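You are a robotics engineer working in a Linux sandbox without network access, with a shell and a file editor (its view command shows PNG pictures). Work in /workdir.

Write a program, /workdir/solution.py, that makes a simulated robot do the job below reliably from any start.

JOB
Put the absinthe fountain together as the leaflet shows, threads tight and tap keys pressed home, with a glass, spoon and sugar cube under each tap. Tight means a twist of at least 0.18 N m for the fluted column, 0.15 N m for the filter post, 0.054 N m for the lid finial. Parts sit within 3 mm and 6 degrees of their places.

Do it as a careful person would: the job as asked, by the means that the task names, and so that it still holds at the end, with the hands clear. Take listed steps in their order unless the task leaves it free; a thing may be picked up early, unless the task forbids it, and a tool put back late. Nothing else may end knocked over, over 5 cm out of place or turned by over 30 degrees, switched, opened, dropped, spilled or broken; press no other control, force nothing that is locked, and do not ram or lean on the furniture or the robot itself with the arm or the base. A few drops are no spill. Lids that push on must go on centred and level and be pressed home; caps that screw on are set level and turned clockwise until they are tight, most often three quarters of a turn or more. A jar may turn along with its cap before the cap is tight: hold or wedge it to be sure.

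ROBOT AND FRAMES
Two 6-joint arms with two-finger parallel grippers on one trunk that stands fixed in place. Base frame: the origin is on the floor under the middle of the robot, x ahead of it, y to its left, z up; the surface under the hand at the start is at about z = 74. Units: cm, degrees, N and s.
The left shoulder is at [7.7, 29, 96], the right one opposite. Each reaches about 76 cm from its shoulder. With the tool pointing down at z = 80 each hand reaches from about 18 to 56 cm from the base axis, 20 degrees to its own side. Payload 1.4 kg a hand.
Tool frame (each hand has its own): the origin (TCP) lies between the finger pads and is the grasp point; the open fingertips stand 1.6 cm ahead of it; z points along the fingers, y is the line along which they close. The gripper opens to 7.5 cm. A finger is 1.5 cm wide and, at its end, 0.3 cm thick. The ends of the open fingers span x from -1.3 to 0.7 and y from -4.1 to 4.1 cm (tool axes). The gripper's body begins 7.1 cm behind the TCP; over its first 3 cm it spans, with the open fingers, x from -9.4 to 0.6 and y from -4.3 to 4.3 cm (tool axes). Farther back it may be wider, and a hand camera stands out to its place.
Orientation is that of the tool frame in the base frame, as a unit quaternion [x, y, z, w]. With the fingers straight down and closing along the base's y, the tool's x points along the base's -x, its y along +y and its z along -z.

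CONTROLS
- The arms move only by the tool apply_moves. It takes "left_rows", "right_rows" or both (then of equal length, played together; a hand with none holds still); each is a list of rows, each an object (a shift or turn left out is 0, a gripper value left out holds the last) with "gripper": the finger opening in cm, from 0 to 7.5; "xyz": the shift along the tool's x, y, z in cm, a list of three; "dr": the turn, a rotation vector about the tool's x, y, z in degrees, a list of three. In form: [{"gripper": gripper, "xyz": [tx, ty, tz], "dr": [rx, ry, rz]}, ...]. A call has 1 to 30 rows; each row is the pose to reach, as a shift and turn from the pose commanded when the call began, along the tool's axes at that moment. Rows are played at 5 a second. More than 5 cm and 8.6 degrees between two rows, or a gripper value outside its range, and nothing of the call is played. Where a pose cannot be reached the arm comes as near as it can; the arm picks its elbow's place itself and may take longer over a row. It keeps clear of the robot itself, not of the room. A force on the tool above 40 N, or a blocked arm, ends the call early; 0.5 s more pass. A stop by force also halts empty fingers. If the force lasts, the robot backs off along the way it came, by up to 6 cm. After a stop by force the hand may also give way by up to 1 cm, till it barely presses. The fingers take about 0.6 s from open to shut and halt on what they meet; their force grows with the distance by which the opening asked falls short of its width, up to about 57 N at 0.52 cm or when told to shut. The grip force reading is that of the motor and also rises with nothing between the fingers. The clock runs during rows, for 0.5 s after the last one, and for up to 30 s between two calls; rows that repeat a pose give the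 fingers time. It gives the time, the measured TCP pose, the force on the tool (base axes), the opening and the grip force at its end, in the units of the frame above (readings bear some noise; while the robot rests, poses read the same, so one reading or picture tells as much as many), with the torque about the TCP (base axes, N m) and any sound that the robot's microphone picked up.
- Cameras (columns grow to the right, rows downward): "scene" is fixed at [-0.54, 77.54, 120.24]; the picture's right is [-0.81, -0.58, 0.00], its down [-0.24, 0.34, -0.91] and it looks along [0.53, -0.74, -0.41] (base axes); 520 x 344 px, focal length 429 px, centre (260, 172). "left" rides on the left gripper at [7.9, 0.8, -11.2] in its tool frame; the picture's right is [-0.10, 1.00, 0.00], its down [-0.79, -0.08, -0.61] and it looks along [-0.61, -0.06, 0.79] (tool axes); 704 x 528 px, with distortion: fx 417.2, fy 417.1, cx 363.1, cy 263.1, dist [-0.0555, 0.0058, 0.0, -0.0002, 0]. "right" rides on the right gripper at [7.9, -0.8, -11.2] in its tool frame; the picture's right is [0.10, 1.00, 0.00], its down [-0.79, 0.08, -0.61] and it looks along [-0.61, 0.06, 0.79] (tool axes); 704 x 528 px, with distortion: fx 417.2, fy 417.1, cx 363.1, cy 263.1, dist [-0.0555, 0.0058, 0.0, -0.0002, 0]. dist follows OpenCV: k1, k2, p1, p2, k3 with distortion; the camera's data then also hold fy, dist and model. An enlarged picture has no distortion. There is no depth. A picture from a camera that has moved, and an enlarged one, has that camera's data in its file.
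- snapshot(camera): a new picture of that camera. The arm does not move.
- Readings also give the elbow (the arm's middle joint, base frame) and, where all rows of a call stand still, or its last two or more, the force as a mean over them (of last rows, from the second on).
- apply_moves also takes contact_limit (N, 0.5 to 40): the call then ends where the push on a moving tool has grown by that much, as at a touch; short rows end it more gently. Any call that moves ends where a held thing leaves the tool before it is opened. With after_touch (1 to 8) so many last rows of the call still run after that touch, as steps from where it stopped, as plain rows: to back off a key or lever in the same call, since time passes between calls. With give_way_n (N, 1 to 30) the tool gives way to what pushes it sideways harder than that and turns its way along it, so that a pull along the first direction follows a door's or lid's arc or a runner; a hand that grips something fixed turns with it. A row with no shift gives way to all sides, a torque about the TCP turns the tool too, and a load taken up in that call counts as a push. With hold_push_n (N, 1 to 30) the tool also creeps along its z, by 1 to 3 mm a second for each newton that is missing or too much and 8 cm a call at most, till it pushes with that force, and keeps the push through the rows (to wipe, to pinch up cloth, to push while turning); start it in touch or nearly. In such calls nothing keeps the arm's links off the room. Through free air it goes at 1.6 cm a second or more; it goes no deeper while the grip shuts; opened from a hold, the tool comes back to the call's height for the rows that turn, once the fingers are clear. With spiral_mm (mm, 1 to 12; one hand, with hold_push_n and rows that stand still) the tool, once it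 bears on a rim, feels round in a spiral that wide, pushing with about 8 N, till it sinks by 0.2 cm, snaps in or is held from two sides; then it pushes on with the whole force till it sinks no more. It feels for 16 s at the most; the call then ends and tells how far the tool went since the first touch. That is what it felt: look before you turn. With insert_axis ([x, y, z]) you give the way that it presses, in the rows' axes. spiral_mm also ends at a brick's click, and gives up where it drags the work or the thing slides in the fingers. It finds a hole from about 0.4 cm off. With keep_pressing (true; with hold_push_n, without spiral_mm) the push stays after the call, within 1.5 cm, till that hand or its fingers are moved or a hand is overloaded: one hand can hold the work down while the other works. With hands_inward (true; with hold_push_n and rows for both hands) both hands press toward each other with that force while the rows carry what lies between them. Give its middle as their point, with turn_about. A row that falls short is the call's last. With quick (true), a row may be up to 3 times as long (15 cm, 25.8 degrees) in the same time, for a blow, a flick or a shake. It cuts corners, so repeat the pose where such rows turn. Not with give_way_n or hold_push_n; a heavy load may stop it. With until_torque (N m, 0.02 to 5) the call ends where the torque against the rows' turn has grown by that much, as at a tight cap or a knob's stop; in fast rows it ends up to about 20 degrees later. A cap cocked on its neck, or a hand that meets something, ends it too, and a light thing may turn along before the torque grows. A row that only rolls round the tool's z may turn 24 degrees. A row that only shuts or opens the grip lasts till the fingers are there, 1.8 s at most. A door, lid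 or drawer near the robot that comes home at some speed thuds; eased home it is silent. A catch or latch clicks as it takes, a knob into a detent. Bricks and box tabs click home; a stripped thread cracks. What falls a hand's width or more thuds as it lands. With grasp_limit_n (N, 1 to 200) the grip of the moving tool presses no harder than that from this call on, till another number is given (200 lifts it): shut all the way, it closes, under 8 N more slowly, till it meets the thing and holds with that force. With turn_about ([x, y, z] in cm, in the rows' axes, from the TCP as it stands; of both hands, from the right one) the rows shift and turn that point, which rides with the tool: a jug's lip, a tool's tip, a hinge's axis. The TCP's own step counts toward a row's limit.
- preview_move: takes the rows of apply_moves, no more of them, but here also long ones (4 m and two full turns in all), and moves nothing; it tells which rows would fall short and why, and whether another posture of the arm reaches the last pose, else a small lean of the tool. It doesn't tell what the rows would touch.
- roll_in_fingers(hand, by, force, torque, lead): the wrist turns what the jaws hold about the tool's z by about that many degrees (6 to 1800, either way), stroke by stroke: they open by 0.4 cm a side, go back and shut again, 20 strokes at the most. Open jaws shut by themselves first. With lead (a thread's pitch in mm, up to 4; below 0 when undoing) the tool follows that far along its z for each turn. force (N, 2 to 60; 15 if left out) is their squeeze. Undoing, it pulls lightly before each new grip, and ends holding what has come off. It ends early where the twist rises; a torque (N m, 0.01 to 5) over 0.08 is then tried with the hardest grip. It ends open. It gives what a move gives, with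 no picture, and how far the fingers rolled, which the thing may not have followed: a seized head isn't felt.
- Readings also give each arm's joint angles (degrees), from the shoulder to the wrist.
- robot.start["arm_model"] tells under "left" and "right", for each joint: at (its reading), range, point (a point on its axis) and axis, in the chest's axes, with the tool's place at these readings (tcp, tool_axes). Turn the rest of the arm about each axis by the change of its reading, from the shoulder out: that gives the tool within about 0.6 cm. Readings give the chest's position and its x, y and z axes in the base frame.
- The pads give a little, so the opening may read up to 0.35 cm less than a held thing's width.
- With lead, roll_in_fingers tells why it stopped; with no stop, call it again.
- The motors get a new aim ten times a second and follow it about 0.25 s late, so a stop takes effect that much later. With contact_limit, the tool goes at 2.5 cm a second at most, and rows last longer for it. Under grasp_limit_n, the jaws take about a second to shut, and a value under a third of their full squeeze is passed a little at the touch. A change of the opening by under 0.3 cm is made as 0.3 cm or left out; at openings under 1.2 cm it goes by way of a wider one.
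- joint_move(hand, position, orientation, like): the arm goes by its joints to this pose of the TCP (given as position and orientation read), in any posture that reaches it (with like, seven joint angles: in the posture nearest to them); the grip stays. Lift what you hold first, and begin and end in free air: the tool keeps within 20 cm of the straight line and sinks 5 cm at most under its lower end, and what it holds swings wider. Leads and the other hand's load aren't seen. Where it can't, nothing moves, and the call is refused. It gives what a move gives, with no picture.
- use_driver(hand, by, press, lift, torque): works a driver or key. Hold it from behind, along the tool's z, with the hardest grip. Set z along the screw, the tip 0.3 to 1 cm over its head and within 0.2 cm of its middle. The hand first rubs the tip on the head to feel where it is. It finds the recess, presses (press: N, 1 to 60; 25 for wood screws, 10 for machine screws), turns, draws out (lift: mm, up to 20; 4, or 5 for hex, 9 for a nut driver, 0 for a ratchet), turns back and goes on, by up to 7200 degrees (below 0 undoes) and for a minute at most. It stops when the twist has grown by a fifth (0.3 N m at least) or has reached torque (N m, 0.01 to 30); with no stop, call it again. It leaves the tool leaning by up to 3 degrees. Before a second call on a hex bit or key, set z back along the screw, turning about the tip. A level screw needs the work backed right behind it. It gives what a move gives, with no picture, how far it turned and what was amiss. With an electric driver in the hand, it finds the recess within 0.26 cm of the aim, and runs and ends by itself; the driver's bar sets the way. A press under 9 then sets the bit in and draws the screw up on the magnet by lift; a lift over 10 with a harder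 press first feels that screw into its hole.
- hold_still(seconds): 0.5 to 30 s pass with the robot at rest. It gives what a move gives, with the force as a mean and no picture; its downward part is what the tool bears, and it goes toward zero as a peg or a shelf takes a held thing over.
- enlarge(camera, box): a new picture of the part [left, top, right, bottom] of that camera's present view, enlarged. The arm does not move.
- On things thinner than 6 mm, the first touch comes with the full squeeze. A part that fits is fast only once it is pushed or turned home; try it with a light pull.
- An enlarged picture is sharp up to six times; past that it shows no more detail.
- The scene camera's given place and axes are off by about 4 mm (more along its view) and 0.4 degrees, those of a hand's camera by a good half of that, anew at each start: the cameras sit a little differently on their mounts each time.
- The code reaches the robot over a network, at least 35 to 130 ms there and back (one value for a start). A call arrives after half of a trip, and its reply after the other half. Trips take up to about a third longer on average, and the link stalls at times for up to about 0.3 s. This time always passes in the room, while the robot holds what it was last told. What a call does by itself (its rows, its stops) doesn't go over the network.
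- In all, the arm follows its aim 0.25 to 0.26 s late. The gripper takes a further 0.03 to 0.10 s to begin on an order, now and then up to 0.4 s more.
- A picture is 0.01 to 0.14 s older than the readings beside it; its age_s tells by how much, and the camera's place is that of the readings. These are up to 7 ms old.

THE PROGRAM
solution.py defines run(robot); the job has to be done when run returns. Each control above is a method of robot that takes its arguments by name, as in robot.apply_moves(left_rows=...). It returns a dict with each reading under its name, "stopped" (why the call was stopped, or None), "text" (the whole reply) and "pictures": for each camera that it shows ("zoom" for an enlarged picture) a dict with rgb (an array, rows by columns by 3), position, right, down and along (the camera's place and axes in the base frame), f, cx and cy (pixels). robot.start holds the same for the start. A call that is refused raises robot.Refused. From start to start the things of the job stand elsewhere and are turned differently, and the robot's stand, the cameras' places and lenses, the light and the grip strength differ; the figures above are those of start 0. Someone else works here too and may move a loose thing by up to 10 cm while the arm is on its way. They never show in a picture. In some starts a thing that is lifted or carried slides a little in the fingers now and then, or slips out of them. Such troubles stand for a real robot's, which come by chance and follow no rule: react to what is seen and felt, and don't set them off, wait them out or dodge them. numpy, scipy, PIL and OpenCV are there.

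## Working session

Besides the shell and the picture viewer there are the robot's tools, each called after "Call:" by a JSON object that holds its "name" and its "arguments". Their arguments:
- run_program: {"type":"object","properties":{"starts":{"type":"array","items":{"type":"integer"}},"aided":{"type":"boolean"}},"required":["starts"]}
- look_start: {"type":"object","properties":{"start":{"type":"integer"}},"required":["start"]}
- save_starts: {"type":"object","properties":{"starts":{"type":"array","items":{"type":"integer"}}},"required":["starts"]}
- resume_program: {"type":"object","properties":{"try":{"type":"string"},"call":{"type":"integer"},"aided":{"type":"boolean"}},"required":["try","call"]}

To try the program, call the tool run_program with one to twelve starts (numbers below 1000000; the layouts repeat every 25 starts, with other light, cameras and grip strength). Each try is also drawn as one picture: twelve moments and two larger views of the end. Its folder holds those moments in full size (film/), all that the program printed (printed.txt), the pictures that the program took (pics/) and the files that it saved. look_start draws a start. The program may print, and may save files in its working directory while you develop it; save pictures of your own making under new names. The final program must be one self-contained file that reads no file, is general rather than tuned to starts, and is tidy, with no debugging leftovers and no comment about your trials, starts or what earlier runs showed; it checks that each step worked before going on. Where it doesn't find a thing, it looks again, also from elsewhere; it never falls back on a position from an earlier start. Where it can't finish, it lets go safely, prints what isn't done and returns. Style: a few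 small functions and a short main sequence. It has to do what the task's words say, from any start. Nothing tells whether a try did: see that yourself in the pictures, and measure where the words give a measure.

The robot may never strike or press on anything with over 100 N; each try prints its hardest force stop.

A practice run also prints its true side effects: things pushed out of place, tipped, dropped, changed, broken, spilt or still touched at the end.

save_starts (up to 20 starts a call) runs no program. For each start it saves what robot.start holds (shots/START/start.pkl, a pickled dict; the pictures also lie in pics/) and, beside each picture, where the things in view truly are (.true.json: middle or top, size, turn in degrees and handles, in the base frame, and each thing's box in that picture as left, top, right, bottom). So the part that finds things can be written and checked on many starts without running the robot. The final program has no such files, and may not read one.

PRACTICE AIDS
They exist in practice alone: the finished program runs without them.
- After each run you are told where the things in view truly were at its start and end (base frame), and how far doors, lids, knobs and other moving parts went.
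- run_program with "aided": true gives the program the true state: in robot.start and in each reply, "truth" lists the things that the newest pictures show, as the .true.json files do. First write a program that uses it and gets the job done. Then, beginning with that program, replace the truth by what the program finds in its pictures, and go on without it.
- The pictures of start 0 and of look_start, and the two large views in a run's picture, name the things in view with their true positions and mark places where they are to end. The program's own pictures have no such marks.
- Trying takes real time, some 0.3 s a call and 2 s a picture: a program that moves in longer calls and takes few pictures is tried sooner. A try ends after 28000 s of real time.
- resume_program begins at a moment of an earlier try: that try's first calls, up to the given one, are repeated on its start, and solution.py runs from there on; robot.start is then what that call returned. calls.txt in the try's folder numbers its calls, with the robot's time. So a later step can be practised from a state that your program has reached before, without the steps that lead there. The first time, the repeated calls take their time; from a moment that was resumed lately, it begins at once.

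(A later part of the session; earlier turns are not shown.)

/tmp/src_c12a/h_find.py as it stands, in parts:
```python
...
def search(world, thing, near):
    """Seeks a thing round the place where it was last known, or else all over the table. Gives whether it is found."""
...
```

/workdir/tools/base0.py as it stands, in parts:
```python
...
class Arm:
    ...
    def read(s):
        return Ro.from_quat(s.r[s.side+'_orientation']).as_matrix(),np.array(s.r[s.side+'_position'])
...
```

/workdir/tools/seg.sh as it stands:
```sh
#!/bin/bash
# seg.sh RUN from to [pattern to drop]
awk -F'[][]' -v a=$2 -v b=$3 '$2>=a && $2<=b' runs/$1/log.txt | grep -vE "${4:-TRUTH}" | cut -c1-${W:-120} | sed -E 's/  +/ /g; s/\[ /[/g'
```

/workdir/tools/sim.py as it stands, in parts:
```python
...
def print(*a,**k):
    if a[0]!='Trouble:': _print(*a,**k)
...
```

```bash
cd /workdir; W=130 tools/seg.sh 046_start55 470 507 "TRUTH|see |slide|travel" ; echo; W=130 tools/seg.sh 046_start55 596 640 "TRUTH|see |slide|travel"; echo; W=130 tools/seg.sh 046_start57 436 462 "TRUTH|slide|travel"; W=130 tools/seg.sh 046_start57 562 636 "TRUTH|see |slide|travel"
```

```text
[470] TORQUE [('left', 0.06)] None
[471] stroke Tz 0 h 0.243
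[475] TORQUE [('left', 0.01)] None
[476] stroke Tz 0 h 0.200
[478] TORQUE [('left', 0.13)] None
[479] stroke Tz 0 h 0.157
[481] TORQUE [('left', -0.01)] None
[482] stroke Tz 0 h 0.113
[486] TORQUE [('left', 0.11)] None
[487] TORQUE [('left', 0.01)] None
[488] stroke Tz 0 h 0.078
[490] TORQUE [('left', 0.19)] None
[491] YAW {'crosspiece': -89.0}
[491] TORQUE [('left', 0.09)] None
[492] stroke Tz 0 h 0.034
[494] YAW {'crosspiece': -92.0, 'column': 148.0}
[494] TORQUE [('left', 0.03)] stopped in row 12 (left hand): the torque grew by the amount asked; the commanded pose is now the me
[494] TEXT stopped in row 12 (left hand): the torque grew by the amount asked; the commanded pose is now the measured one
[496] stroke Tz 1 h 0.023
[500] TORQUE [('left', 0.02)] stopped in row 3 (left hand): the torque grew by the amount asked; the commanded pose is now the mea
[500] TEXT stopped in row 3 (left hand): the torque grew by the amount asked; the commanded pose is now the measured one
[502] stroke Tz 1 h 0.027
[505] grip left (3.4,) -> 3.40 0.0N
[506] off post [-0.19 -0.05 -0. -0. -0.01 0.03]
[507] CHECKPOINT postdone
[507] next_move lid left fit pitch 42 merit -0.2 to goal

[598] YAW {'lid': -139.0}
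[599] TORQUE [('left', -0.04)] None
[600] TORQUE [('left', -0.04)] None
[601] stroke Tz 0 h 0.169
[603] TORQUE [('left', -0.06)] None
[604] TORQUE [('left', 0.03)] None
[605] stroke Tz 0 h 0.134
[607] TORQUE [('left', 0.01)] None
[608] TORQUE [('left', 0.0)] None
[609] stroke Tz 0 h 0.099
[613] YAW {'lid': -140.0}
[613] TORQUE [('left', 0.05)] None
[614] YAW {'lid': -139.0}
[614] TORQUE [('left', -0.04)] None
[615] stroke Tz 0 h 0.018
[617] TORQUE [('left', -0.03)] None
[618] TORQUE [('left', -0.02)] None
[619] stroke Tz 0 h 0.000
[621] YAW {'lid': -140.0}
[621] TORQUE [('left', 0.19)] None
[622] YAW {'crosspiece': -93.0, 'lid': 174.0, 'column': 147.0}
[622] TORQUE [('left', 0.0)] None
[623] stroke Tz 0 h 0.000
[626] YAW {'lid': 173.0}
[627] YAW {'crosspiece': -94.0, 'lid': 142.0}
[627] TORQUE [('left', 0.0)] stopped in row 14 (left hand): the torque grew by the amount asked; the commanded pose is now the mea
[627] TEXT stopped in row 14 (left hand): the torque grew by the amount asked; the commanded pose is now the measured one
[629] stroke Tz 1 h 0.000
[632] YAW {'lid': 143.0}
[633] YAW {'crosspiece': -95.0, 'lid': 133.0}
[633] TORQUE [('left', 0.07)] stopped in row 20 (left hand): the torque grew by the amount asked; the commanded pose is now the me
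[633] TEXT stopped in row 20 (left hand): the torque grew by the amount asked; the commanded pose is now the measured one
[635] stroke Tz 1 h 0.012
[638] grip left (3.08,) -> 3.08 0.0N
[639] off finial [-0.2 -0.06 -0. 0.02 0.01 0.01]
[640] CHECKPOINT finialdone
[640] next_move key left grab pitch 60 merit -4.3 to [48. 31.45 75.01]

[437] YAW {'post': 42.0}
[437] TORQUE [('left', 0.15)] None
[438] YAW {'post': -20.0}
[438] TORQUE [('left', 0.03)] None
[439] stroke Tz 0 h 0.026
[440] see right column 0.00/0.00 n=2 shift [0. 0. 0.] turn 0.0
[440] see right post 0.60/0.46 n=178 shift [-0.01 -0.01 -0. ] turn 0.1
[441] see left column 0.00/0.00 n=0 shift [0. 0. 0.] turn 0.0
[441] see left post 0.62/0.42 n=211 shift [-0. 0.02 -0.02] turn 0.5
[443] YAW {'post': -89.0}
[443] TORQUE [('left', 0.06)] None
[444] YAW {'post': -152.0}
[444] TORQUE [('left', 0.03)] None
[445] stroke Tz 0 h 0.000
[446] see right column 0.00/0.00 n=2 shift [0. 0. 0.] turn 0.0
[446] see right post 0.59/0.48 n=175 shift [-0.01 -0.02 -0.02] turn 0.1
[447] see left column 0.00/0.00 n=0 shift [0. 0. 0.] turn 0.0
[447] see left post 0.64/0.43 n=215 shift [-0. -0.04 -0.01] turn 0.5
[449] YAW {'crosspiece': -86.0, 'column': -98.0, 'post': 156.0}
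[449] TORQUE [('left', -0.01)] stopped in row 16 (left hand): the torque grew by the amount asked; the commanded pose is now the m
[449] TEXT stopped in row 16 (left hand): the torque grew by the amount asked; the commanded pose is now the measured one
[451] stroke Tz 1 h -0.029
[452] see right column 0.00/0.00 n=2 shift [0. 0. 0.] turn 0.0
[452] see right post 0.61/0.47 n=175 shift [-0.01 -0.01 0.01] turn 0.1
[453] see left column 0.00/0.00 n=0 shift [0. 0. 0.] turn 0.0
[453] see left post 0.65/0.48 n=213 shift [0.03 -0.01 0.02] turn 0.5
[455] TORQUE [('left', -0.03)] stopped in row 3 (left hand): the torque grew by the amount asked; the commanded pose is now the me
[455] TEXT stopped in row 3 (left hand): the torque grew by the amount asked; the commanded pose is now the measured one
[457] stroke Tz 1 h -0.036
[460] grip left (3.46,) -> 3.46 0.0N
[461] off post [-0.22 -0.15 -0. 0.01 -0.02 -0.04]
[462] CHECKPOINT postdone
[462] next_move lid left fit pitch 42 merit -0.1 to goal
[562] CHECKPOINT finial
[562] plan_strokes right pitch 14 arc [360 258]
[574] YAW {'lid': -79.0}
[574] TORQUE [('right', -0.01)] stopped in row 19 (right hand): the arm was blocked; the commanded pose is now the measured one
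[574] TEXT stopped in row 19 (right hand): the arm was blocked; the commanded pose is now the measured one
[575] YAW {'lid': -80.0}
[575] stroke FAILED stopped in row 19 (right hand): the arm was blocked; the commanded pose is now the measured one
[575] MISHAP stopped in row 19 (right hand): the arm was blocked; the commanded pose is now the measured one ['attempt', 'mount', 
[577] grip right (3.8000000000000003,) -> 3.76 0.1N
[580] plan_strokes left pitch 26 arc [300 174]
[593] YAW {'lid': -79.0}
[593] TORQUE [('left', -0.05)] None
[594] stroke Tz 0 h 0.258
[596] YAW {'lid': -80.0}
[596] TORQUE [('left', 0.0)] None
[597] stroke Tz 0 h 0.223
[599] TORQUE [('left', 0.01)] None
[600] stroke Tz 0 h 0.188
[603] TORQUE [('left', 0.22)] None
[604] TORQUE [('left', 0.01)] None
[605] stroke Tz 0 h 0.148
[607] TORQUE [('left', 0.14)] None
[608] TORQUE [('left', -0.03)] None
[609] stroke Tz 0 h 0.113
[611] TORQUE [('left', 0.22)] None
[612] TORQUE [('left', -0.02)] None
[613] stroke Tz 0 h 0.078
[616] TORQUE [('left', 0.07)] None
[617] TORQUE [('left', 0.04)] None
[618] stroke Tz 0 h 0.045
[619] YAW {'lid': -78.0}
[620] TORQUE [('left', 0.13)] None
[621] YAW {'lid': -79.0}
[621] TORQUE [('left', -0.01)] None
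[622] stroke Tz 0 h 0.010
[624] TORQUE [('left', 0.08)] stopped in row 3 (left hand): the torque grew by the amount asked; the commanded pose is now the mea
[624] TEXT stopped in row 3 (left hand): the torque grew by the amount asked; the commanded pose is now the measured one
[625] YAW {'lid': -80.0}
[626] stroke Tz 1 h 0.009
[629] YAW {'lid': -78.0}
[629] TORQUE [('left', 0.09)] stopped in row 3 (left hand): the torque grew by the amount asked; the commanded pose is now the mea
[629] TEXT stopped in row 3 (left hand): the torque grew by the amount asked; the commanded pose is now the measured one
[630] YAW {'lid': -79.0}
[631] stroke Tz 1 h 0.013
[634] grip left (3.05,) -> 3.05 0.1N
[635] off finial [-0.09 -0.06 0. 0. 0.01 0.01]
[636] CHECKPOINT finialdone
[636] next_move key left fit pitch -0 merit -1.9 to goal
```

```bash
cd /workdir; python3 - <<'E'
import re,glob
for d in sorted(glob.glob('runs/046_start*')):
    L=open(d+'/log.txt').read().splitlines()
    n=lambda l:int(l[1:l.index(']')]) if l.startswith('[') and l[1].isdigit() else -1
    cd=[n(l) for l in L if 'CHECKPOINT columndone' in l][0]
    pd=[n(l) for l in L if 'CHECKPOINT postdone' in l][0]
    out=[]
    for l in L:
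        k=n(l)
        if k<cd-19: continue
        m=re.search(r"YAW.*'column': (-?[\d.]+)",l)
        if m: out.append('%d:%s'%(k,m.group(1)[:-2]))
        m=re.search(r"TORQUE \[\('\w+', (-?[\d.]+)\)\] (None|stopped in row (\d+))",l)
        if m and (k<cd or pd-14<k<pd): out.append('(%s%s)'%(m.group(1),' r'+m.group(3) if m.group(3) else ''))
        if 'CHECKPOINT' in l and 'done' in l and 'key' not in l: out.append('|'+l.split()[-1][:3])
    print(d[-2:],' '.join(out))
E
```

```text
50 190:-68 (0.02) 193:-141 (-0.09 r13) 199:-145 (-0.03 r3) |col 499:-144 (-0.04 r11) (0.01 r7) |pos 806:-145 |fin
51 168:102 169:-30 (0.07) 171:-31 172:-157 (0.05 r23) 178:-161 (0.0 r2) |col (0.06 r4) (0.04 r4) |pos |fin
52 154:-127 (0.02) 157:168 (-0.04 r12) 163:166 (0.4 r3) |col (-0.04 r6) (-0.03 r3) |pos |fin 708:167
53 165:108 166:-30 (0.11) 168:-31 169:-97 (-0.03 r12) 175:-95 (0.23 r2) |col 541:-98 (-0.13 r15) (0.0 r9) |pos
55 159:-147 (-0.02) 162:148 (-0.07 r12) 168:149 (0.17 r3) |col 494:148 (0.03 r12) (0.02 r3) |pos 622:147 |fin
56 207:-108 (-0.02) 210:-175 (0.0 r12) 216:-180 (-0.3 r2) |col (-0.05 r7) (0.02 r5) |pos 792:180 |fin 974:-179 975:-180
57 157:-34 (0.01) 160:-101 (-0.08 r12) 166:-102 (0.09 r2) |col 449:-98 (-0.01 r16) (-0.03 r3) |pos |fin
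59 539:-23 (0.06) 542:-153 (-0.07) 545:-161 (0.05 r3) 551:-162 (0.07 r3) |col (-0.06 r3) 918:-163 (-0.01 r3) |pos
60 160:-69 (0.07) 163:-136 (-0.04 r12) 169:-134 (-0.1 r2) |col 437:-136 (-0.02 r9) 448:-137 (-0.02 r3) |pos |fin 735:-136 806:-137 842:-138 844:-137
61 244:-85 (0.02) 247:-134 (-0.13 r9) 253:-136 (0.27 r2) |col (0.04 r4) 642:-137 (0.01 r5) |pos 800:-136 905:-137 |fin
62 185:96 186:-42 (0.09) 188:-41 189:-105 (-0.07 r12) 195:-110 (-0.03 r3) |col (-0.01 r4) (-0.08 r14) |pos |fin
63 168:-70 (0.01) 171:-139 (-0.07 r13) 177:-140 (-0.16 r2) |col (-0.05 r6) (0.01 r6) |pos
```

```bash
cd /workdir; grep -E "YAW.*(cross|plinth)|next_move|skew|CHECK|MISHAP|find_again|seek|TEXT" runs/046_start53/log.txt | grep -v "torque grew" | cut -c1-125 | awk '/next_move crosspiece/{f=1} f' | head -75
```

```text
[216] next_move crosspiece left fit pitch 55 merit -1.0 to goal
[229] YAW {'crosspiece': -83.0}
[235] YAW {'crosspiece': -84.0}
[242] YAW {'crosspiece': -83.0}
[243] YAW {'crosspiece': -84.0}
[247] YAW {'crosspiece': -83.0}
[261] CHECKPOINT crosspiece
[261] next_move gasket left fit pitch 51 merit -0.7 to goal
[296] CHECKPOINT gasket
[296] next_move bowl left fit pitch 36 merit -0.0 to goal
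[324] YAW {'crosspiece': -85.0}
[332] CHECKPOINT bowl
[332] next_move post left move pitch 26 merit -3.4 to [ 32. -16.  74.]
[348] TEXT stopped in row 4 (left hand): the held thing left the tool; the commanded pose is now the measured one
[349] MISHAP a thing slipped from the fingers ['attempt', 'mount', 'mount', 'carry', 'deliver', 'set_down', 'approach', 'trav
[371] seek post [35.71 -7.74 75.43] 0.53 5
[376] find_again post at [35.66 -7.61 75.22] lean 89
[376] next_move post left move pitch 36 merit -3.6 to [30.  8. 74.]
[397] CHECKPOINT post
[397] next_move post right fit pitch 55 merit -0.5 to goal
[453] CHECKPOINT post
[456] skew -1.30
[541] YAW {'crosspiece': -89.0, 'column': -98.0}
[546] YAW {'crosspiece': -90.0}
[552] YAW {'crosspiece': -91.0}
[559] CHECKPOINT postdone
[559] next_move lid left fit pitch 42 merit -0.1 to goal
[590] CHECKPOINT lid
[590] next_move finial right fit pitch 8 merit -0.2 to goal
[602] TEXT heard: thud
[602] TEXT stopped in row 5 (right hand): the held thing left the tool; the commanded pose is now the measured one
[603] MISHAP a thing slipped from the fingers ['attempt', 'mount', 'mount', 'carry', 'deliver', 'insert', 'stage', 'approach'
[620] seek finial [15.87 18.15 75.32] 0.25 5
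[627] seek finial [20.44 -7.58 75.32] 0.21 5
[633] seek finial [37.87 15.3  75.32] 0.22 5
[673] seek finial [58.23  6.05 75.32] 0.35 16
[678] seek finial [37.39 17.   75.32] 0.35 16
[682] seek finial [ 23.46 -15.66  75.32] 0.34 16
[725] seek finial [36.66 17.34 75.32] 0.31 17
[730] seek finial [57.68  5.13 75.32] 0.26 17
[734] seek finial [36.96 -9.39 75.32] 0.26 17
[740] find_again FAILED can't find the finial
[757] seek finial [23.45 -8.35 75.32] 0.22 5
[764] seek finial [23.45 -2.75 75.32] 0.20 5
[770] seek finial [23.44 -4.81 75.32] 0.21 5
[816] seek finial [59.21  6.04 75.32] 0.32 18
[821] seek finial [27.74 20.14 75.32] 0.27 18
[825] seek finial [35.6 -9.4 74. ] 0.31 18
[831] find_again finial at [ 36.42 -10.14  73.97] lean 0
[831] next_move finial right grab pitch 60 merit -3.2 to [ 26.01 -11.56  75.32]
[841] MISHAP missed the finial ['attempt', 'mount', 'mount', 'carry', 'pick', 'pick']
[862] seek finial [ 38.27 -11.86  74.  ] 0.28 5
[867] seek finial [23.06 -1.5  75.32] 0.19 5
[873] seek finial [23.47 -5.06 74.  ] 0.12 5
[915] seek finial [ 36.84 -11.81  75.32] 0.33 17
[919] seek finial [ 23.53 -12.12  75.32] 0.31 17
[923] seek finial [ 23.54 -24.66  75.32] 0.28 17
[966] seek finial [ 36.84 -11.61  75.32] 0.32 18
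[971] seek finial [58.43  6.25 75.32] 0.34 18
[977] seek finial [37.99 16.76 75.32] 0.20 18
[981] find_again FAILED can't find the finial
[998] seek finial [37.76 16.82 75.32] 0.30 5
[1003] seek finial [34.02 14.23 75.32] 0.26 5
[1008] find_again finial at [32.47 14.31 74.78] lean 96
[1008] next_move FAILED found no way to move the finial
[1008] MISHAP found no way to move the finial ['attempt', 'mount', 'mount', 'next_move']
[1011] next_move finial left grab pitch 55 merit -3.1 to [ 26.01 -17.56  75.32]
[1023] MISHAP missed the finial ['attempt', 'mount', 'mount', 'carry', 'pick', 'pick']
[1070] seek finial [ 38.12 -10.07  75.32] 0.30 17
[1074] seek finial [59.01  5.84 75.32] 0.35 17
[1079] seek finial [ 45.77 -46.25  75.32] 0.36 17
[1121] seek finial [ 36.87 -11.88  75.32] 0.31 17
[1126] seek finial [60.35  8.19 75.32] 0.28 17
[1132] seek finial [ 22.4 -13.4  74. ] 0.22 17
[1139] find_again FAILED can't find the finial
```

```bash
cd /workdir; for s in 59 63; do echo == $s; grep -E "next_move|CHECK|MISHAP|find_again|seek|TEXT|TRUTH.*finial" runs/046_start$s/log.txt | grep -v "torque grew" | cut -c1-125 | awk '/next_move finial/{f=1} f' | head -28; done
```

```text
== 59
[960] next_move finial left fit pitch 14 merit -0.1 to goal
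[1015] TEXT heard: thud
[1018] MISHAP the finial is not where it should be ['attempt', 'mount', 'mount', 'carry', 'deliver', 'confirm']
[1067] seek finial [ 43.74 -29.26  75.32] 0.35 19
[1071] seek finial [ 28.94 -12.46  75.32] 0.33 19
[1076] seek finial [63.8 28.8 74. ] 0.27 19
[1122] seek finial [59.81  8.15 75.32] 0.43 20
[1127] seek finial [ 53.8 -57.6  74. ] 0.29 20
[1132] seek finial [ 48.87 -34.08  75.32] 0.30 20
[1136] find_again FAILED can't find the finial
[1151] seek finial [ 48.97 -34.36  75.32] 0.20 5
[1155] seek finial [ 43.77 -29.08  75.32] 0.19 5
[1160] seek finial [ 39.44 -41.38  75.32] 0.21 5
[1202] seek finial [ 48.94 -34.34  75.32] 0.25 18
[1206] seek finial [28.93  6.08 75.32] 0.28 18
[1211] seek finial [16.32 41.47 75.32] 0.21 18
[1257] seek finial [60.34  5.26 75.32] 0.37 19
[1262] seek finial [ 48.94 -34.34  75.32] 0.28 19
[1267] seek finial [64.92 29.27 75.32] 0.32 19
[1272] find_again FAILED can't find the finial
[1287] seek finial [64.31 31.08 75.32] 0.17 5
[1291] seek finial [55.   19.25 75.32] 0.19 5
[1295] seek finial [64.19 28.61 75.32] 0.19 5
[1337] seek finial [ 49.07 -33.68  75.32] 0.29 18
[1342] seek finial [64.79 29.16 75.32] 0.31 18
[1347] seek finial [ 43.74 -29.06  75.32] 0.31 18
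[1387] seek finial [60.61  5.24 75.32] 0.35 16
[1392] seek finial [ 49.07 -33.88  75.32] 0.32 16
== 63
[584] next_move finial right grab pitch 60 merit -3.7 to [ 27.23 -13.35  75.32]
[601] TEXT heard: thud, thud
[601] MISHAP the finial may have rolled ['attempt', 'mount', 'mount', 'carry', 'deliver']
[619] seek finial [ 26.18 -26.41  75.32] 0.16 5
[624] seek finial [20.52 -3.08 75.32] 0.20 5
[630] seek finial [ 27.25 -11.95  75.32] 0.21 5
[675] seek finial [29.79 12.6  75.32] 0.39 19
[680] seek finial [14.86 43.94 75.32] 0.28 19
[686] seek finial [ 27.33 -18.72  75.32] 0.27 19
[736] seek finial [29.79 12.6  75.32] 0.31 20
[741] seek finial [41.57 28.35 75.32] 0.31 20
[745] seek finial [33.87  4.88 75.32] 0.22 20
[752] find_again FAILED can't find the finial
[770] seek finial [27.17 -7.55 75.32] 0.29 5
[777] seek finial [29.91 12.51 75.32] 0.23 5
[782] seek finial [25.79 17.78 75.32] 0.19 5
[828] seek finial [29.79 12.6  75.32] 0.35 20
[833] seek finial [29.08 12.73 75.32] 0.25 20
[837] seek finial [41.37  3.95 75.32] 0.20 20
[883] seek finial [29.79 12.6  75.32] 0.38 19
[888] seek finial [42.67  5.08 75.32] 0.27 19
[895] seek finial [ 45.35 -19.77  75.32] 0.25 19
[901] find_again FAILED can't find the finial
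[917] seek finial [ 39.25 -33.83  75.32] 0.24 5
[922] seek finial [ 30.32 -32.1   75.32] 0.19 5
[927] seek finial [ 34.65 -33.15  75.32] 0.18 5
[972] seek finial [29.79 12.6  75.32] 0.32 19
[977] seek finial [ 27.33 -18.92  75.32] 0.29 19
```

```bash
cd /workdir; W=150 tools/seg.sh 046_start63 584 603 "TRUTH"; echo; W=150 tools/seg.sh 046_start59 960 1018 "TRUTH|slide|detour"; echo;  W=150 tools/seg.sh 046_start53 590 603 "TRUTH"; grep -h "TRUTH.*finial" runs/046_start53/log.txt | sort | uniq | head; sed -n 1,216p src/b_shapes.py | grep -n -i -A3 finial
```

```text
[584] CHECKPOINT lid
[584] next_move finial right grab pitch 60 merit -3.7 to [27.23 -13.35 75.32]
[585] travel left to [31.08 3.75 86.19] miss [0.16 0.1 -0.17] 0.6deg
[587] travel right to [61.29 -32.75 79.71] miss [-0. 0.33 0.14] 0.3deg
[588] see right finial 0.71/0.70 n=196 shift [0.22 0.07 0.17] turn 0.6
[589] slide right miss [-0.09 -0.23 0.06] 0.3deg (1.0,) F[-4. 0.4 0.6]
[590] slide right miss [0.03 0.02 0.05] 0.3deg (1.0,) F[2.3 -0.5 0.6]
[591] see right finial 0.71/0.69 n=194 shift [-0.22 0. 0. ] turn 0.1
[592] slide right miss [-0.02 -0.04 -0.12] 0.1deg (1.0,) F[-4.5 -0.4 0.1]
[593] grip right (0, 8) -> 2.14 11.6N
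[594] grip right (0,) -> 2.14 11.3N
[595] slide right miss [-0.08 0. -0.29] 0.4deg (0.5,) F[0.5 -0.9 -1.8]
[595] weight finial 0.96 in hand off [0.59 0.17 0.08 0.04 0.22 -0.08]
[595] detour need 2.0 3
[597] travel right to [27.91 -12.53 77.93] miss [-0.1 0. -0.01] 0.1deg
[598] slide right miss [-0.14 -0.01 0.16] 0.3deg (0.2,) F[-1.8 -1. 5.6]
[600] grip right (3.01,) -> 3.01 0.4N
[601] TEXT heard: thud, thud
[601] slide right miss [0.1 0.1 0.11] 0.3deg (0.7,) F[-2.5 0.6 0.1]
[601] carry FAILED the finial may have rolled
[601] MISHAP the finial may have rolled ['attempt', 'mount', 'mount', 'carry', 'deliver']
[602] see scene plinth 0.62/0.58 n=312 shift [0.01 0.01 -0.08] turn 0.2
[603] see right plinth 0.74/0.72 n=104 shift [-0.02 0.08 0.05] turn 0.1

[960] CHECKPOINT lid
[960] next_move finial left fit pitch 14 merit -0.1 to goal
[961] travel right to [50.49 -7.37 112.11] miss [-0.01 0.05 0.14] 0.6deg
[963] travel left to [32.24 26.52 79.84] miss [-0.17 -0.04 -0.17] 0.4deg
[964] see left finial 0.44/0.34 n=214 shift [0.03 -0.11 0.01] turn 2.7
[967] see left finial 0.44/0.39 n=215 shift [-0.03 0.01 0.09] turn 0.5
[970] grip left (0, 20) -> 2.37 18.0N
[971] grip left (0,) -> 2.37 18.4N
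[973] see left finial 0.55/0.32 n=180 shift [0.04 0.16 -0.05] turn 14.2
[973] weight finial 0.78 in hand off [-16.16 1.92 0.06 0.25 -0.29 0.14]
[975] travel left to [53.48 4.2 109.71] miss [-0.02 0.05 0.03] 0.2deg
[976] see left lid 0.54/0.51 n=102 shift [-0.07 -0.09 -0.03] turn 0.5
[976] see left finial 0.55/0.27 n=139 shift [-0.04 0.02 -0.14] turn 1.5
[977] see right lid 0.33/0.28 n=114 shift [0.07 -0.02 -0.01] turn 0.1
[977] see right finial 0.17/0.09 n=70 shift [0.1 0.09 -0. ] turn 0.2
[978] see scene lid 0.35/0.29 n=164 shift [-0.01 -0.05 0.02] turn 0.7
[978] see scene finial 0.16/0.09 n=67 shift [-0.28 -0.03 0.04] turn 0.3
[984] see left lid 0.47/0.46 n=88 shift [0.07 0.03 -0.01] turn 0.3
[984] see left finial 0.52/0.31 n=140 shift [-0.02 -0.01 -0.09] turn 0.3
[985] see right lid 0.33/0.23 n=100 shift [0.01 0.01 -0.02] turn 0.0
[985] see right finial 0.15/0.12 n=74 shift [0.04 0.03 -0.01] turn 0.1
[991] see left lid 0.46/0.47 n=88 shift [-0.04 -0.03 -0.02] turn 0.1
[991] see left finial 0.52/0.28 n=171 shift [-0.01 -0.01 -0.07] turn 0.2
[992] see right lid 0.32/0.20 n=102 shift [0.01 0.01 -0.02] turn 0.0
[992] see right finial 0.14/0.11 n=72 shift [0.04 0.05 -0.02] turn 0.2
[998] see left lid 0.47/0.47 n=88 shift [0.05 -0.01 -0.02] turn 0.2
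[998] see left finial 0.57/0.29 n=174 shift [-0.01 -0. -0.05] turn 0.1
[999] see right lid 0.30/0.17 n=103 shift [0.01 -0.02 -0.02] turn 0.1
[999] see right finial 0.60/0.46 n=23 shift [1.1 0.39 0.29] turn 6.2
[1005] see left lid 0.47/0.48 n=96 shift [-0.06 -0.04 -0.03] turn 0.2
[1005] see left finial 0.35/0.26 n=122 shift [0.35 -0.17 -0.18] turn 8.1
[1006] see right lid 0.34/0.20 n=95 shift [0.02 -0.03 -0.02] turn 0.1
[1006] see right finial 0.61/0.63 n=12 shift [-0.06 0.18 0.09] turn 1.3
[1011] align [-0.48 0.26 -0.38 -0.15 -0.03 0.38]
[1012] lower to 0.30 () got 0.38 lateral [0.11 -0.07]
[1013] lower to 0.40 (0.7, 0.4) got 0.35 lateral [0.15 -0.01]
[1015] TEXT heard: thud
[1015] grip left (3.27,) -> 3.26 0.1N
[1017] see left lid 0.69/0.64 n=35 shift [-0.01 0.01 0.02] turn 0.1
[1017] see left finial 0.26/0.21 n=166 shift [-0.02 -0.33 -0.11] turn 0.5
[1018] see right lid 0.43/0.28 n=34 shift [0.27 0.06 0.12] turn 0.2
[1018] see right finial 0.20/0.14 n=169 shift [0.22 0.05 0.01] turn 0.0
[1018] carry FAILED the finial is not where it should be
[1018] MISHAP the finial is not where it should be ['attempt', 'mount', 'mount', 'carry', 'deliver', 'confirm']

[590] CHECKPOINT lid
[590] next_move finial right fit pitch 8 merit -0.2 to goal
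[591] travel left to [39.93 3.97 111.89] miss [0.08 0.01 0.25] 0.3deg
[591] detour need 2.0 4
[593] travel right to [25.99 5.49 79.89] miss [0.06 -0.09 0.02] 0.4deg
[594] see right finial 0.75/0.72 n=213 shift [-0.07 -0.13 -0.11] turn 1.1
[595] slide right miss [0.01 -0.06 -0.12] 0.5deg (1.0,) F[1.7 1. 0.8]
[596] see right finial 0.74/0.72 n=212 shift [0.06 0.01 -0.07] turn 0.1
[597] slide right miss [-0.07 -0.07 -0.06] 0.2deg (1.0,) F[0.2 -0.4 1.2]
[598] grip right (0, 20) -> 2.11 15.8N
[599] grip right (0,) -> 2.11 16.1N
[600] slide right miss [0.16 0.2 0.11] 0.6deg (0.5,) F[1.1 0.2 -1.6]
[601] see right finial 0.77/0.72 n=183 shift [-0.01 0.03 -0.06] turn 0.1
[601] weight finial 0.83 in hand off [-0.09 0.46 -0.25 -0.02 0.18 0.11]
[601] detour need 2.0 3
[602] TEXT heard: thud
[602] TEXT stopped in row 5 (right hand): the held thing left the tool; the commanded pose is now the measured one
[603] travel FAILED a thing slipped from the fingers
[603] carry FAILED a thing slipped from the fingers
[603] MISHAP a thing slipped from the fingers ['attempt', 'mount', 'mount', 'carry', 'deliver', 'insert', 'stage', 'approach', 'travel', 'follow_s', '
201:    "finial": Shape(Lathe([(0.35, 1), (0.35, 0), (1, 0), (1.11, 0.1), (1.11, 1.1), (0.66, 1.36), (0.76, 1.6), (0.87, 1.92),
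202-                           (0.79, 2.3), (0.55, 2.7), (0, 3.2)], step=0.12)),
203-    "key": key_shape(),
204-    "saucer": Shape(Lathe([(0, 0), (2.9, 0), (2.9, 1.4), (2.65, 1.4), (2.65, 0.3), (0, 0.3)], step=0.3)),
```

```bash
cd /workdir; cat src/h_find.py
```

```text
# ---------------------------------------------------------------- finding the things

CELL = 0.2
AREA = np.array([[12.0, -62.0], [90.0, 56.0]])


def table_grid(area, cell, z):
    """The middles of the cells that cover an area of the table, at a height over it."""
    x, y = np.meshgrid(*(np.arange(a, b, cell) for a, b in area.T), indexing="ij")
    return np.stack([x, y, np.full_like(x, TABLE + z)], -1)


def sample(picture, image, points):
    """An image's values where points of the room show in the picture, and whether they show there."""
    seen = apply(inv(picture.pose), points)
    at = picture.project(seen).astype(np.float32)
    shown = (seen[..., 2] > 3) & (cv2.remap(picture.free, at, None, cv2.INTER_NEAREST) > 0)
    return cv2.remap(image, at, None, cv2.INTER_LINEAR), shown


def largest(mask):
    count, labels, stats, _ = cv2.connectedComponentsWithStats(mask.astype(np.uint8))
    return labels == (1 + np.argmax(stats[1:, cv2.CC_STAT_AREA]) if count > 1 else -1)


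def marble(picture):
    """The largest green patch."""
    r, g, b = cv2.blur(picture.rgb, (3, 3)).astype(np.float32).transpose(2, 0, 1) + 4
    green = ((g > 1.1 * r) & (g > 1.04 * b) & (g * g > 1.22 * r * b)).astype(np.uint8)
    patch = largest(cv2.morphologyEx(green, cv2.MORPH_OPEN, np.ones((5, 5))))
    out = np.zeros(green.shape, np.float32)
    if patch.sum() > 1500:
        cv2.fillConvexPoly(out, cv2.convexHull(np.argwhere(patch)[:, ::-1]), 1)
    return out


def find_plinth(world, pictures):
    """Finds the plinth by its colour, and lets its outline give a first idea of the arms' errors."""
    cells, masks = table_grid(AREA, 1, 1.6), [marble(p) for p in pictures]
    green, shown = np.swapaxes([sample(p, m, cells) for p, m in zip(pictures, masks)], 0, 1)
    share = (green * shown).sum(0) / (shown.sum(0) + 2)
    patch = cells[largest(share > 0.45 * share.max())][:, :2]
    if len(patch) < 100:
        raise Failed("found no plinth")
    yaw = heading(np.linalg.eigh(np.cov(patch.T))[1][:, 1])
    plinth = Body(world.belief, "plinth", pose((*patch.mean(0), TABLE), (0, 0, yaw % 180)), [0, 0, 6, 3, 3, 0])
    outline = Shape(box((-15, 15), (-5.5, 5.5), (0, 1.6), 0.5, sharp=False), step=2)
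    for picture, mask in sorted(zip(pictures, masks), key=lambda x: -x[1].sum() * x[0].pose[2, 3] ** 2):
        if mask.any():
            world.recall(picture.postures)
            picture.find_slopes(mask, 2)
            world.measure(picture, plinth, shape=outline, least=0.25)
            picture.slopes = None
    return plinth


def edge_field(image):
    """How clear an edge is at each place, as a vector at twice its normal's angle."""
    gx, gy = (cv2.Sobel(image, cv2.CV_32F, *d) for d in ((0, 1), (1, 0)))
    xx, yy, xy = (np.einsum("ijk,ijk->ij", a, b) for a, b in ((gx, gx), (gy, gy), (gx, gy)))
    return np.dstack([xx - yy, 2 * xy]) / (xx + yy + 0.25)[..., None]


def ramp(value, low, high):
    return np.clip((value - low) / (high - low), 0, 1)


def rest_pose(kind, tilt=0, height=0):
    """A thing tilted by that much, with its middle over the origin and its lowest point at that height."""
    T = pose(turn=(tilt, 0, 0))
    middle = apply(T, SHAPES[kind].middle) * bool(tilt)
    return pose((-middle[0], -middle[1], height - apply(T, SHAPES[kind].cloud)[:, 2].min())) @ T


class TopView:
    """What several pictures agree on, as seen from above at some height over the table."""

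    LEVELS = np.array([0.2, 0.8, 1.4, 2.0, 3.0, 4.2, 9.0, 10.5, 12.4])

    def __init__(self, pictures, area):
        self.pictures, self.area, self.layers = pictures, area, {}
        self.cells = table_grid(area, CELL, 0)[..., :2]
        self.images = [cv2.GaussianBlur(np.log(p.rgb + np.float32(25)), (0, 0), 0.8) - p.camera.grey for p in pictures]
        r, g, b = self.gather(0.9, lambda image: image).transpose(2, 0, 1)
        self.colours = {"warm": ramp(g - b, 0.06, 0.22) * ramp(r - g, 0.5, 0.3) * ramp(r - g, -0.05, 0.04),
                        "green": ramp(g - r, 0.1, 0.4), "red": ramp(r - g, 0.3, 0.6),
                        "white": ramp(np.minimum(r, b) - 0.5 * abs(r - b), 0.05, 0.3),
                        "grey": ramp(abs(g) / 5 + abs(r - g) + abs(g - b), 0.16, 0.1)}

    def gather(self, z, feature):
        """The weighted mean over the pictures of some feature of their views of a level plane."""
        cells = table_grid(self.area, CELL, z)
        total = np.zeros_like(feature(np.zeros(cells.shape, np.float32)))
        weights = np.full(cells.shape[:2], 0.2, np.float32)
        for picture, image in zip(self.pictures, self.images):
            eye = picture.pose[:3, 3]
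            part = tuple(slice(*np.clip((eye[k] + np.array([-52, 52]) - self.area[0, k]) / CELL, 0, None).astype(int))
                         for k in (0, 1))
            if min(cells[part].shape[:2]) > 2:
                values, shown = sample(picture, image, cells[part])
                far = np.linalg.norm(cells[part] - eye, axis=-1)
                weight = np.float32(shown * np.minimum(1, 42 / far) ** 2 * ramp((eye[2] - TABLE - z) / far, 0.35, 0.65))
                total[part] += feature(values) * weight[..., None]
                weights[part] += weight
        return total / weights[..., None]

    def table(self):
        """The cells in the rectangle round the bare table top."""
        bare = largest(cv2.erode(self.colours["grey"], np.ones((5, 5))) > 0.3)
        return np.outer(*(cv2.dilate(np.uint8(bare.any(k)), np.ones((21, 1))) for k in (1, 0))) > 0

    def edges(self, z):
        level = self.LEVELS[np.argmin(abs(self.LEVELS - z))]
        if level not in self.layers:
            self.layers[level] = cv2.split(cv2.GaussianBlur(self.gather(level, edge_field), (0, 0), 0.6))
        return self.layers[level]

    def match(self, shape, rest, colour, yaws):
        """For each cell: how well the shape fits there, and at which yaw. A rod doesn't fit on a line that runs on."""
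        points, runs = shape.edges(apply(inv(rest), 500 * UP))
        points, runs = apply(rest, points), runs @ rest[:3, :3].T
        level = (abs(runs[:, 2]) < 0.5) & (abs(points[:, 2:] - self.LEVELS).min(1) < 0.45)
        some = RNG.permutation(np.flatnonzero(level))[:90]
        inner, outer = footprint(apply(rest, shape.cloud))
        span = np.ptp(apply(rest, shape.cloud), axis=0)
        best, turn = np.full(self.cells.shape[:2], -9, np.float32), np.zeros(self.cells.shape[:2])
        for yaw in yaws:
            score = np.zeros_like(best)
            for point, run in zip(apply(spin(yaw), points[some]), runs[some]):
                angle = np.radians(2 * (heading(run) + yaw + 90))
                for field, share in zip(self.edges(point[2]), (np.cos(angle), np.sin(angle))):
                    add_shifted(score, field, point, share / len(some))
            for group, sign in ((inner, 0.5), (outer, -0.5)) if colour else ():
                for point in apply(spin(yaw), group):
                    add_shifted(score, self.colours[colour], point, sign / len(group))
            if span.max() > 17 and np.median(span) < 4:
                beyond = np.zeros((2, *score.shape), np.float32)
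                for total, sign in zip(beyond, (0.6, -0.6)):
                    add_shifted(total, score, apply(spin(yaw), sign * span * (span > 17)), 1)
                score -= 0.6 * beyond.max(0) * (span[2] < 17)
            turn[score > best] = yaw
            best = np.maximum(best, score)
        return best, turn


def add_shifted(total, field, offset, share):
    """Adds to each cell a share of the field's value at that offset from it."""
    steps = [int(round(d / CELL)) for d in offset[:2]]
    here, there = (tuple(slice(max(0, s * d), max(0, n + min(0, s * d))) for d, n in zip(steps, total.shape)) for s in (-1, 1))
    total[here] += np.float32(share) * field[there]


def footprint(cloud):
    """Some points of the table under a cloud's low part, and some just beside it."""
    cloud = cloud[cloud[:, 2] < 5, :2]
    spots = RNG.uniform(cloud.min(0) - 1.2, cloud.max(0) + 1.2, (1500, 2))
    gaps, spots = cKDTree(cloud).query(spots)[0], np.pad(spots, ((0, 0), (0, 1)))
    return spots[gaps < 0.2][:30], spots[(gaps > 0.55) & (gaps < 1.2)][:30]


# How each kind of thing looks from above: its colour, its yaws, and the tilts and heights at which it rests.
LOOKS = {
    "plinth": ("green", range(30, 151, 2), [(0, 0)]),
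    "leaflet": ("white", range(-24, 25, 3), [(0, 0)]), "rack": ("warm", range(0, 360, 6), [(0, 0)]),
    "rest": (None, [], []), "stand": (None, [], []), "spoon": (None, range(0, 360, 5), [(0, 1.5), (0, 0)]),
    "crosspiece": (None, range(0, 180, 3), [(0, 0)]), "gasket": ("red", [0], [(0, 1.4), (0, 0)]),
    "knop": ("green", range(190, 360, 20), [(0, 0)]), "sugar": ("white", range(0, 90, 15), [(0, 0)]),
    "bowl": (None, range(0, 360, 10), [(0, 0)]), "glass": (None, [0], [(0, 0)]), "saucer": (None, [0], [(0, 0)]),
    "lid": (None, [0], [(0, 0)]), "foot": (None, [0], [(0, 0)]), "post": ("warm", range(0, 360, 10), [(91, 0)]),
    "finial": ("warm", range(0, 360, 20), [(103, 0)]), "key": ("warm", range(0, 360, 15), [(104, 0)]),
    "column": (None, range(0, 360, 6), [(0, 1.8), (0, 0), (90, 0)]),
}
# The tilts and heights at which parts may also rest when they have fallen, or have been put down for a while.
FALLEN = {"crosspiece": [(90, 0), (180, 0), (270, 0)], "knop": [(90, 0)], "bowl": [(97, 0)], "post": [(0, 0)],
          "finial": [(0, 0)], "column": [(72, 0), (81, 0), (99, 0), (92, 1.1)]}
# The things, in the order in which they are sought. Those in one group look alike.
GROUPS = [["leaflet"], ["rack"], ["spoon"] * 2, ["rest"], ["gasket"], ["stand"], ["knop"], ["crosspiece"], ["post"], ["bowl"],
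          ["saucer"] * 2, ["sugar"] * 2, ["glass"] * 2, ["finial", "key", "key"], ["foot"], ["lid"], ["column"]]
# Things that are also sought by another that they lie on or under.
HINTS = {"rest": ("spoon", [(0, 2.7, -1.5), (0, -2.7, -1.5)]), "stand": ("gasket", [(0, 0, -1.4)]),
         "column": ("rack", [(7.3, 0, 1.8), (-7.3, 0, 1.8)])}
LOOSE = np.array([0.5, 0.5, 8, 0.5, 0.5, 0.05])


def spread_of(kind, T):
    """How uncertain a resting thing's pose is, when it has just been found."""
    return LOOSE + (lean(T) > 30) * np.array([7, 7, 0, 0.4, 0.4, 0.5] if SHAPES[kind].radius > 8 else [3, 3, 3, 0, 0, 0.08])


def lineage(thing):
    """A thing and all that it rides on."""
    return [thing] + (lineage(thing.parent) if thing.parent else [])


def points_of(thing):
    return apply(thing.pose, thing.shape.cloud[::len(thing.shape.cloud) // 150 + 1])


def best_views(pictures, shape, T, count):
    """The pictures that show most of a shape from nearest by."""
    points = apply(T, shape.cloud[::len(shape.cloud) // 40 + 1])
    worth = {p: sample(p, p.free, points[None])[1].mean() ** 2 / norm(p.pose[:3, 3] - points.mean(0)) for p in pictures}
    return [p for p in sorted(pictures, key=worth.get, reverse=True)[:count] if worth[p] > 0.4 * max(worth.values())]


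def likeness(pictures, kind, T, others):
    """How well a kind of thing at about T, among other things, fits the pictures."""
    shape = SHAPES[kind]
    A = adjoint(pose(shape.middle) @ moved(inv(T), 0))
    cov, scores = A @ np.diag(np.square(spread_of(kind, T) * 0.7)) @ A.T, []
    for p in best_views(pictures, shape, T, 3):
        blockers = [(t.shape, inv(p.pose) @ t.pose) for t in others]
        scores.append(Fit(p, shape, inv(p.pose) @ T, cov, blockers, rounds=2).score)
    return sum(scores) / (len(scores) + 0.2)


def candidates(view, kind, allowed, count, fallen):
    """The likeliest poses of a kind of thing, each with its score."""
    (colour, yaws, rests), out = LOOKS[kind], []
    for tilt, height in rests + FALLEN.get(kind, []) * bool(fallen):
        rest = rest_pose(kind, tilt, height)
        scores, turns = view.match(SHAPES[kind], rest, colour, [0] if SHAPES[kind].round and not tilt else yaws)
        scores[~allowed] = -9
        least = 0.55 * scores.max()
        for rank in range(count + (4 if fallen else 1)):
            cell = np.unravel_index(np.argmax(scores), scores.shape)
            if scores[cell] < least and rank >= count:
                break
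            for yaw in range(0, 360, 30) if kind in ("key", "finial") else [0]:
                out.append((scores[cell], pose((*view.cells[cell], TABLE), (0, 0, turns[cell] + yaw)) @ rest))
            scores[np.linalg.norm(view.cells - view.cells[cell], axis=-1) < 2.5] = -9
            scores[covered(view, [apply(out[-1][1], SHAPES[kind].cloud)])] = -9
    return out


def covered(view, clouds):
    """The cells that some clouds of points stand on."""
    taken = np.zeros(view.cells.shape[:2], np.uint8)
    for points in clouds:
        outline = cv2.convexHull(((points[:, 1::-1] - view.area[0, ::-1]) / CELL).astype(np.int32))
        cv2.fillConvexPoly(taken, outline, 1)
    return cv2.dilate(taken, np.ones((3, 3))) > 0


def seek(world, view, kinds, allowed, lost=None):
    """The likely places of some things, as (kind, pose, likeness): the best first, and no two at one spot."""
    others = [t for t in world.things if lost not in lineage(t) and t.kind != {"spoon": "rest", "gasket": "stand"}.get(kinds[0])]
    allowed = allowed & ~covered(view, [apply(t.pose, t.shape.cloud) for t in others])
    options = [(score, kind, T) for kind in set(kinds) for score, T in candidates(view, kind, allowed, len(kinds), lost)]
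    clue, offsets = HINTS.get(kinds[0], (None, []))
    options += [(0.2, kinds[0], t.pose @ pose(p)) for t in world.things if t.kind == clue for p in offsets]
    rated = [(likeness(view.pictures, kind, T, others), score, kind, T) for score, kind, T in options]
    spots, wanted = [], list(kinds) * (3 if lost else 1)
    for fit, score, kind, T in sorted(rated, key=lambda x: -x[0] - 0.5 * x[1]):
        middle = apply(T, SHAPES[kind].middle)
        if kind in wanted and all(norm(middle - spot) > 2 for spot in spots):
            wanted.remove(kind)
            spots.append(middle)
            yield kind, T, fit


def refine(world, pictures, things, count=5):
    """Measures things in the pictures that show them best."""
    views = {thing: best_views(pictures, thing.shape, thing.pose, count) for thing in things}
    for picture in pictures:
        world.recall(picture.postures)
        for thing in things:
            if picture in views[thing]:
                world.measure(picture, thing, 0.4)
    world.recall([arm.state for arm in world.arms])


def table_top(things):
    """The part of the table that the things stand on."""
    spots = np.concatenate([apply(t.pose, t.shape.cloud[::9]) * (1, 1, 0) for t in things])
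    return Hull(np.r_[spots, spots + 200 * UP], 50)


def take_stock(world, pictures):
    """Finds all the things in the survey's pictures, and by them the errors of the arms and cameras."""
    for picture in pictures:
        world.place(picture)
    plinth = world.plinth = find_plinth(world, pictures)
    world.things.append(plinth)
    refine(world, pictures, [plinth], len(pictures))
    cells = table_grid(plinth.position[:2] + [[-20], [20]], 1, 0)
    for picture in pictures:
        world.place(picture)
    for arm in world.arms:
        samples = [sample(p, p.rgb, cells) for p in pictures if p.camera is arm.camera]
        arm.camera.grey = np.log(np.median(np.concatenate([rgb[shown] for rgb, shown in samples]), 0) + 25).astype(np.float32)
    view = TopView(pictures, AREA)
    table = view.table()
    for kinds in GROUPS:
        allowed = table & (view.cells[..., 0] > plinth.position[0]) if kinds == ["leaflet"] else table
        for kind, T, fit in list(seek(world, view, kinds, allowed)):
            thing = Body(world.belief, kind, T, np.zeros(6))
            thing.put(None, T, spread_of(kind, T))
            thing.doubtful = fit < 0.36
            world.things.append(thing)
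    refine(world, pictures, world.things[1:])
    world.top = table_top(world.things)
    world.look([world.scene], [plinth], points_of(plinth))


def is_there(world, thing):
    """Whether a thing is seen to be where it is believed to be, in enlarged pictures from two new sides."""
    cameras = world.circle_round([thing], thing.centre, 2)
    scores = [world.look([camera], [thing], points_of(thing))[thing] for camera in cameras]
    return max(scores, default=0) > SEEN + 0.07 * (not thing.shape.clear)


def has_stayed(world, thing):
    """Whether a large thing is seen not to have shifted any way, from where the cameras are."""
    pictures = filter(None, (world.close_up(camera, points_of(thing)) for camera in world.cameras))
    fits = [world.measure(picture, thing, 0.45) for picture in pictures]
    return np.mean([fit.least for fit in fits if fit.score] or [0]) > SEEN


def search(world, thing, near):
    """Seeks a thing round the place where it was last known, or else all over the table. Gives whether it is found."""
    spot, reach = ground(thing.shape, thing.pose)[:3, 3], 11 + thing.shape.radius
    room = np.concatenate([spot + circle(r, z, n=12) for r in (5, 0.8 * reach) for z in (0, thing.shape.middle[2] * 2)])
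    pictures = (list(filter(None, (world.close_up(camera, room) for camera in world.circle_round([thing], spot, 5))))
                if near else world.survey(1))
    for picture in pictures:
        world.place(picture)
    view = TopView(pictures, spot[:2] + np.array([[-1], [1]]) * (reach + 2) if near else AREA)
    others = cKDTree([t.centre for t in world.things if t.kind in HOLDS and thing not in lineage(t)])
    for _, T, _ in seek(world, view, [thing.kind], near or view.table(), thing) if pictures else ():
        thing.put(None, T, spread_of(thing.kind, T))
        refine(world, pictures, [thing])
        if is_there(world, thing) and others.query(thing.centre)[0] > 1.2:
            return True
    return False


def find_again(world, thing):
    """Finds a thing that is not where it was believed to be."""
    with world.aloft():
        if not (thing.parent and is_there(world, thing) or any(search(world, thing, near) for near in (True, False, False))):
            raise Failed(f"can't find the {thing.kind}")
```

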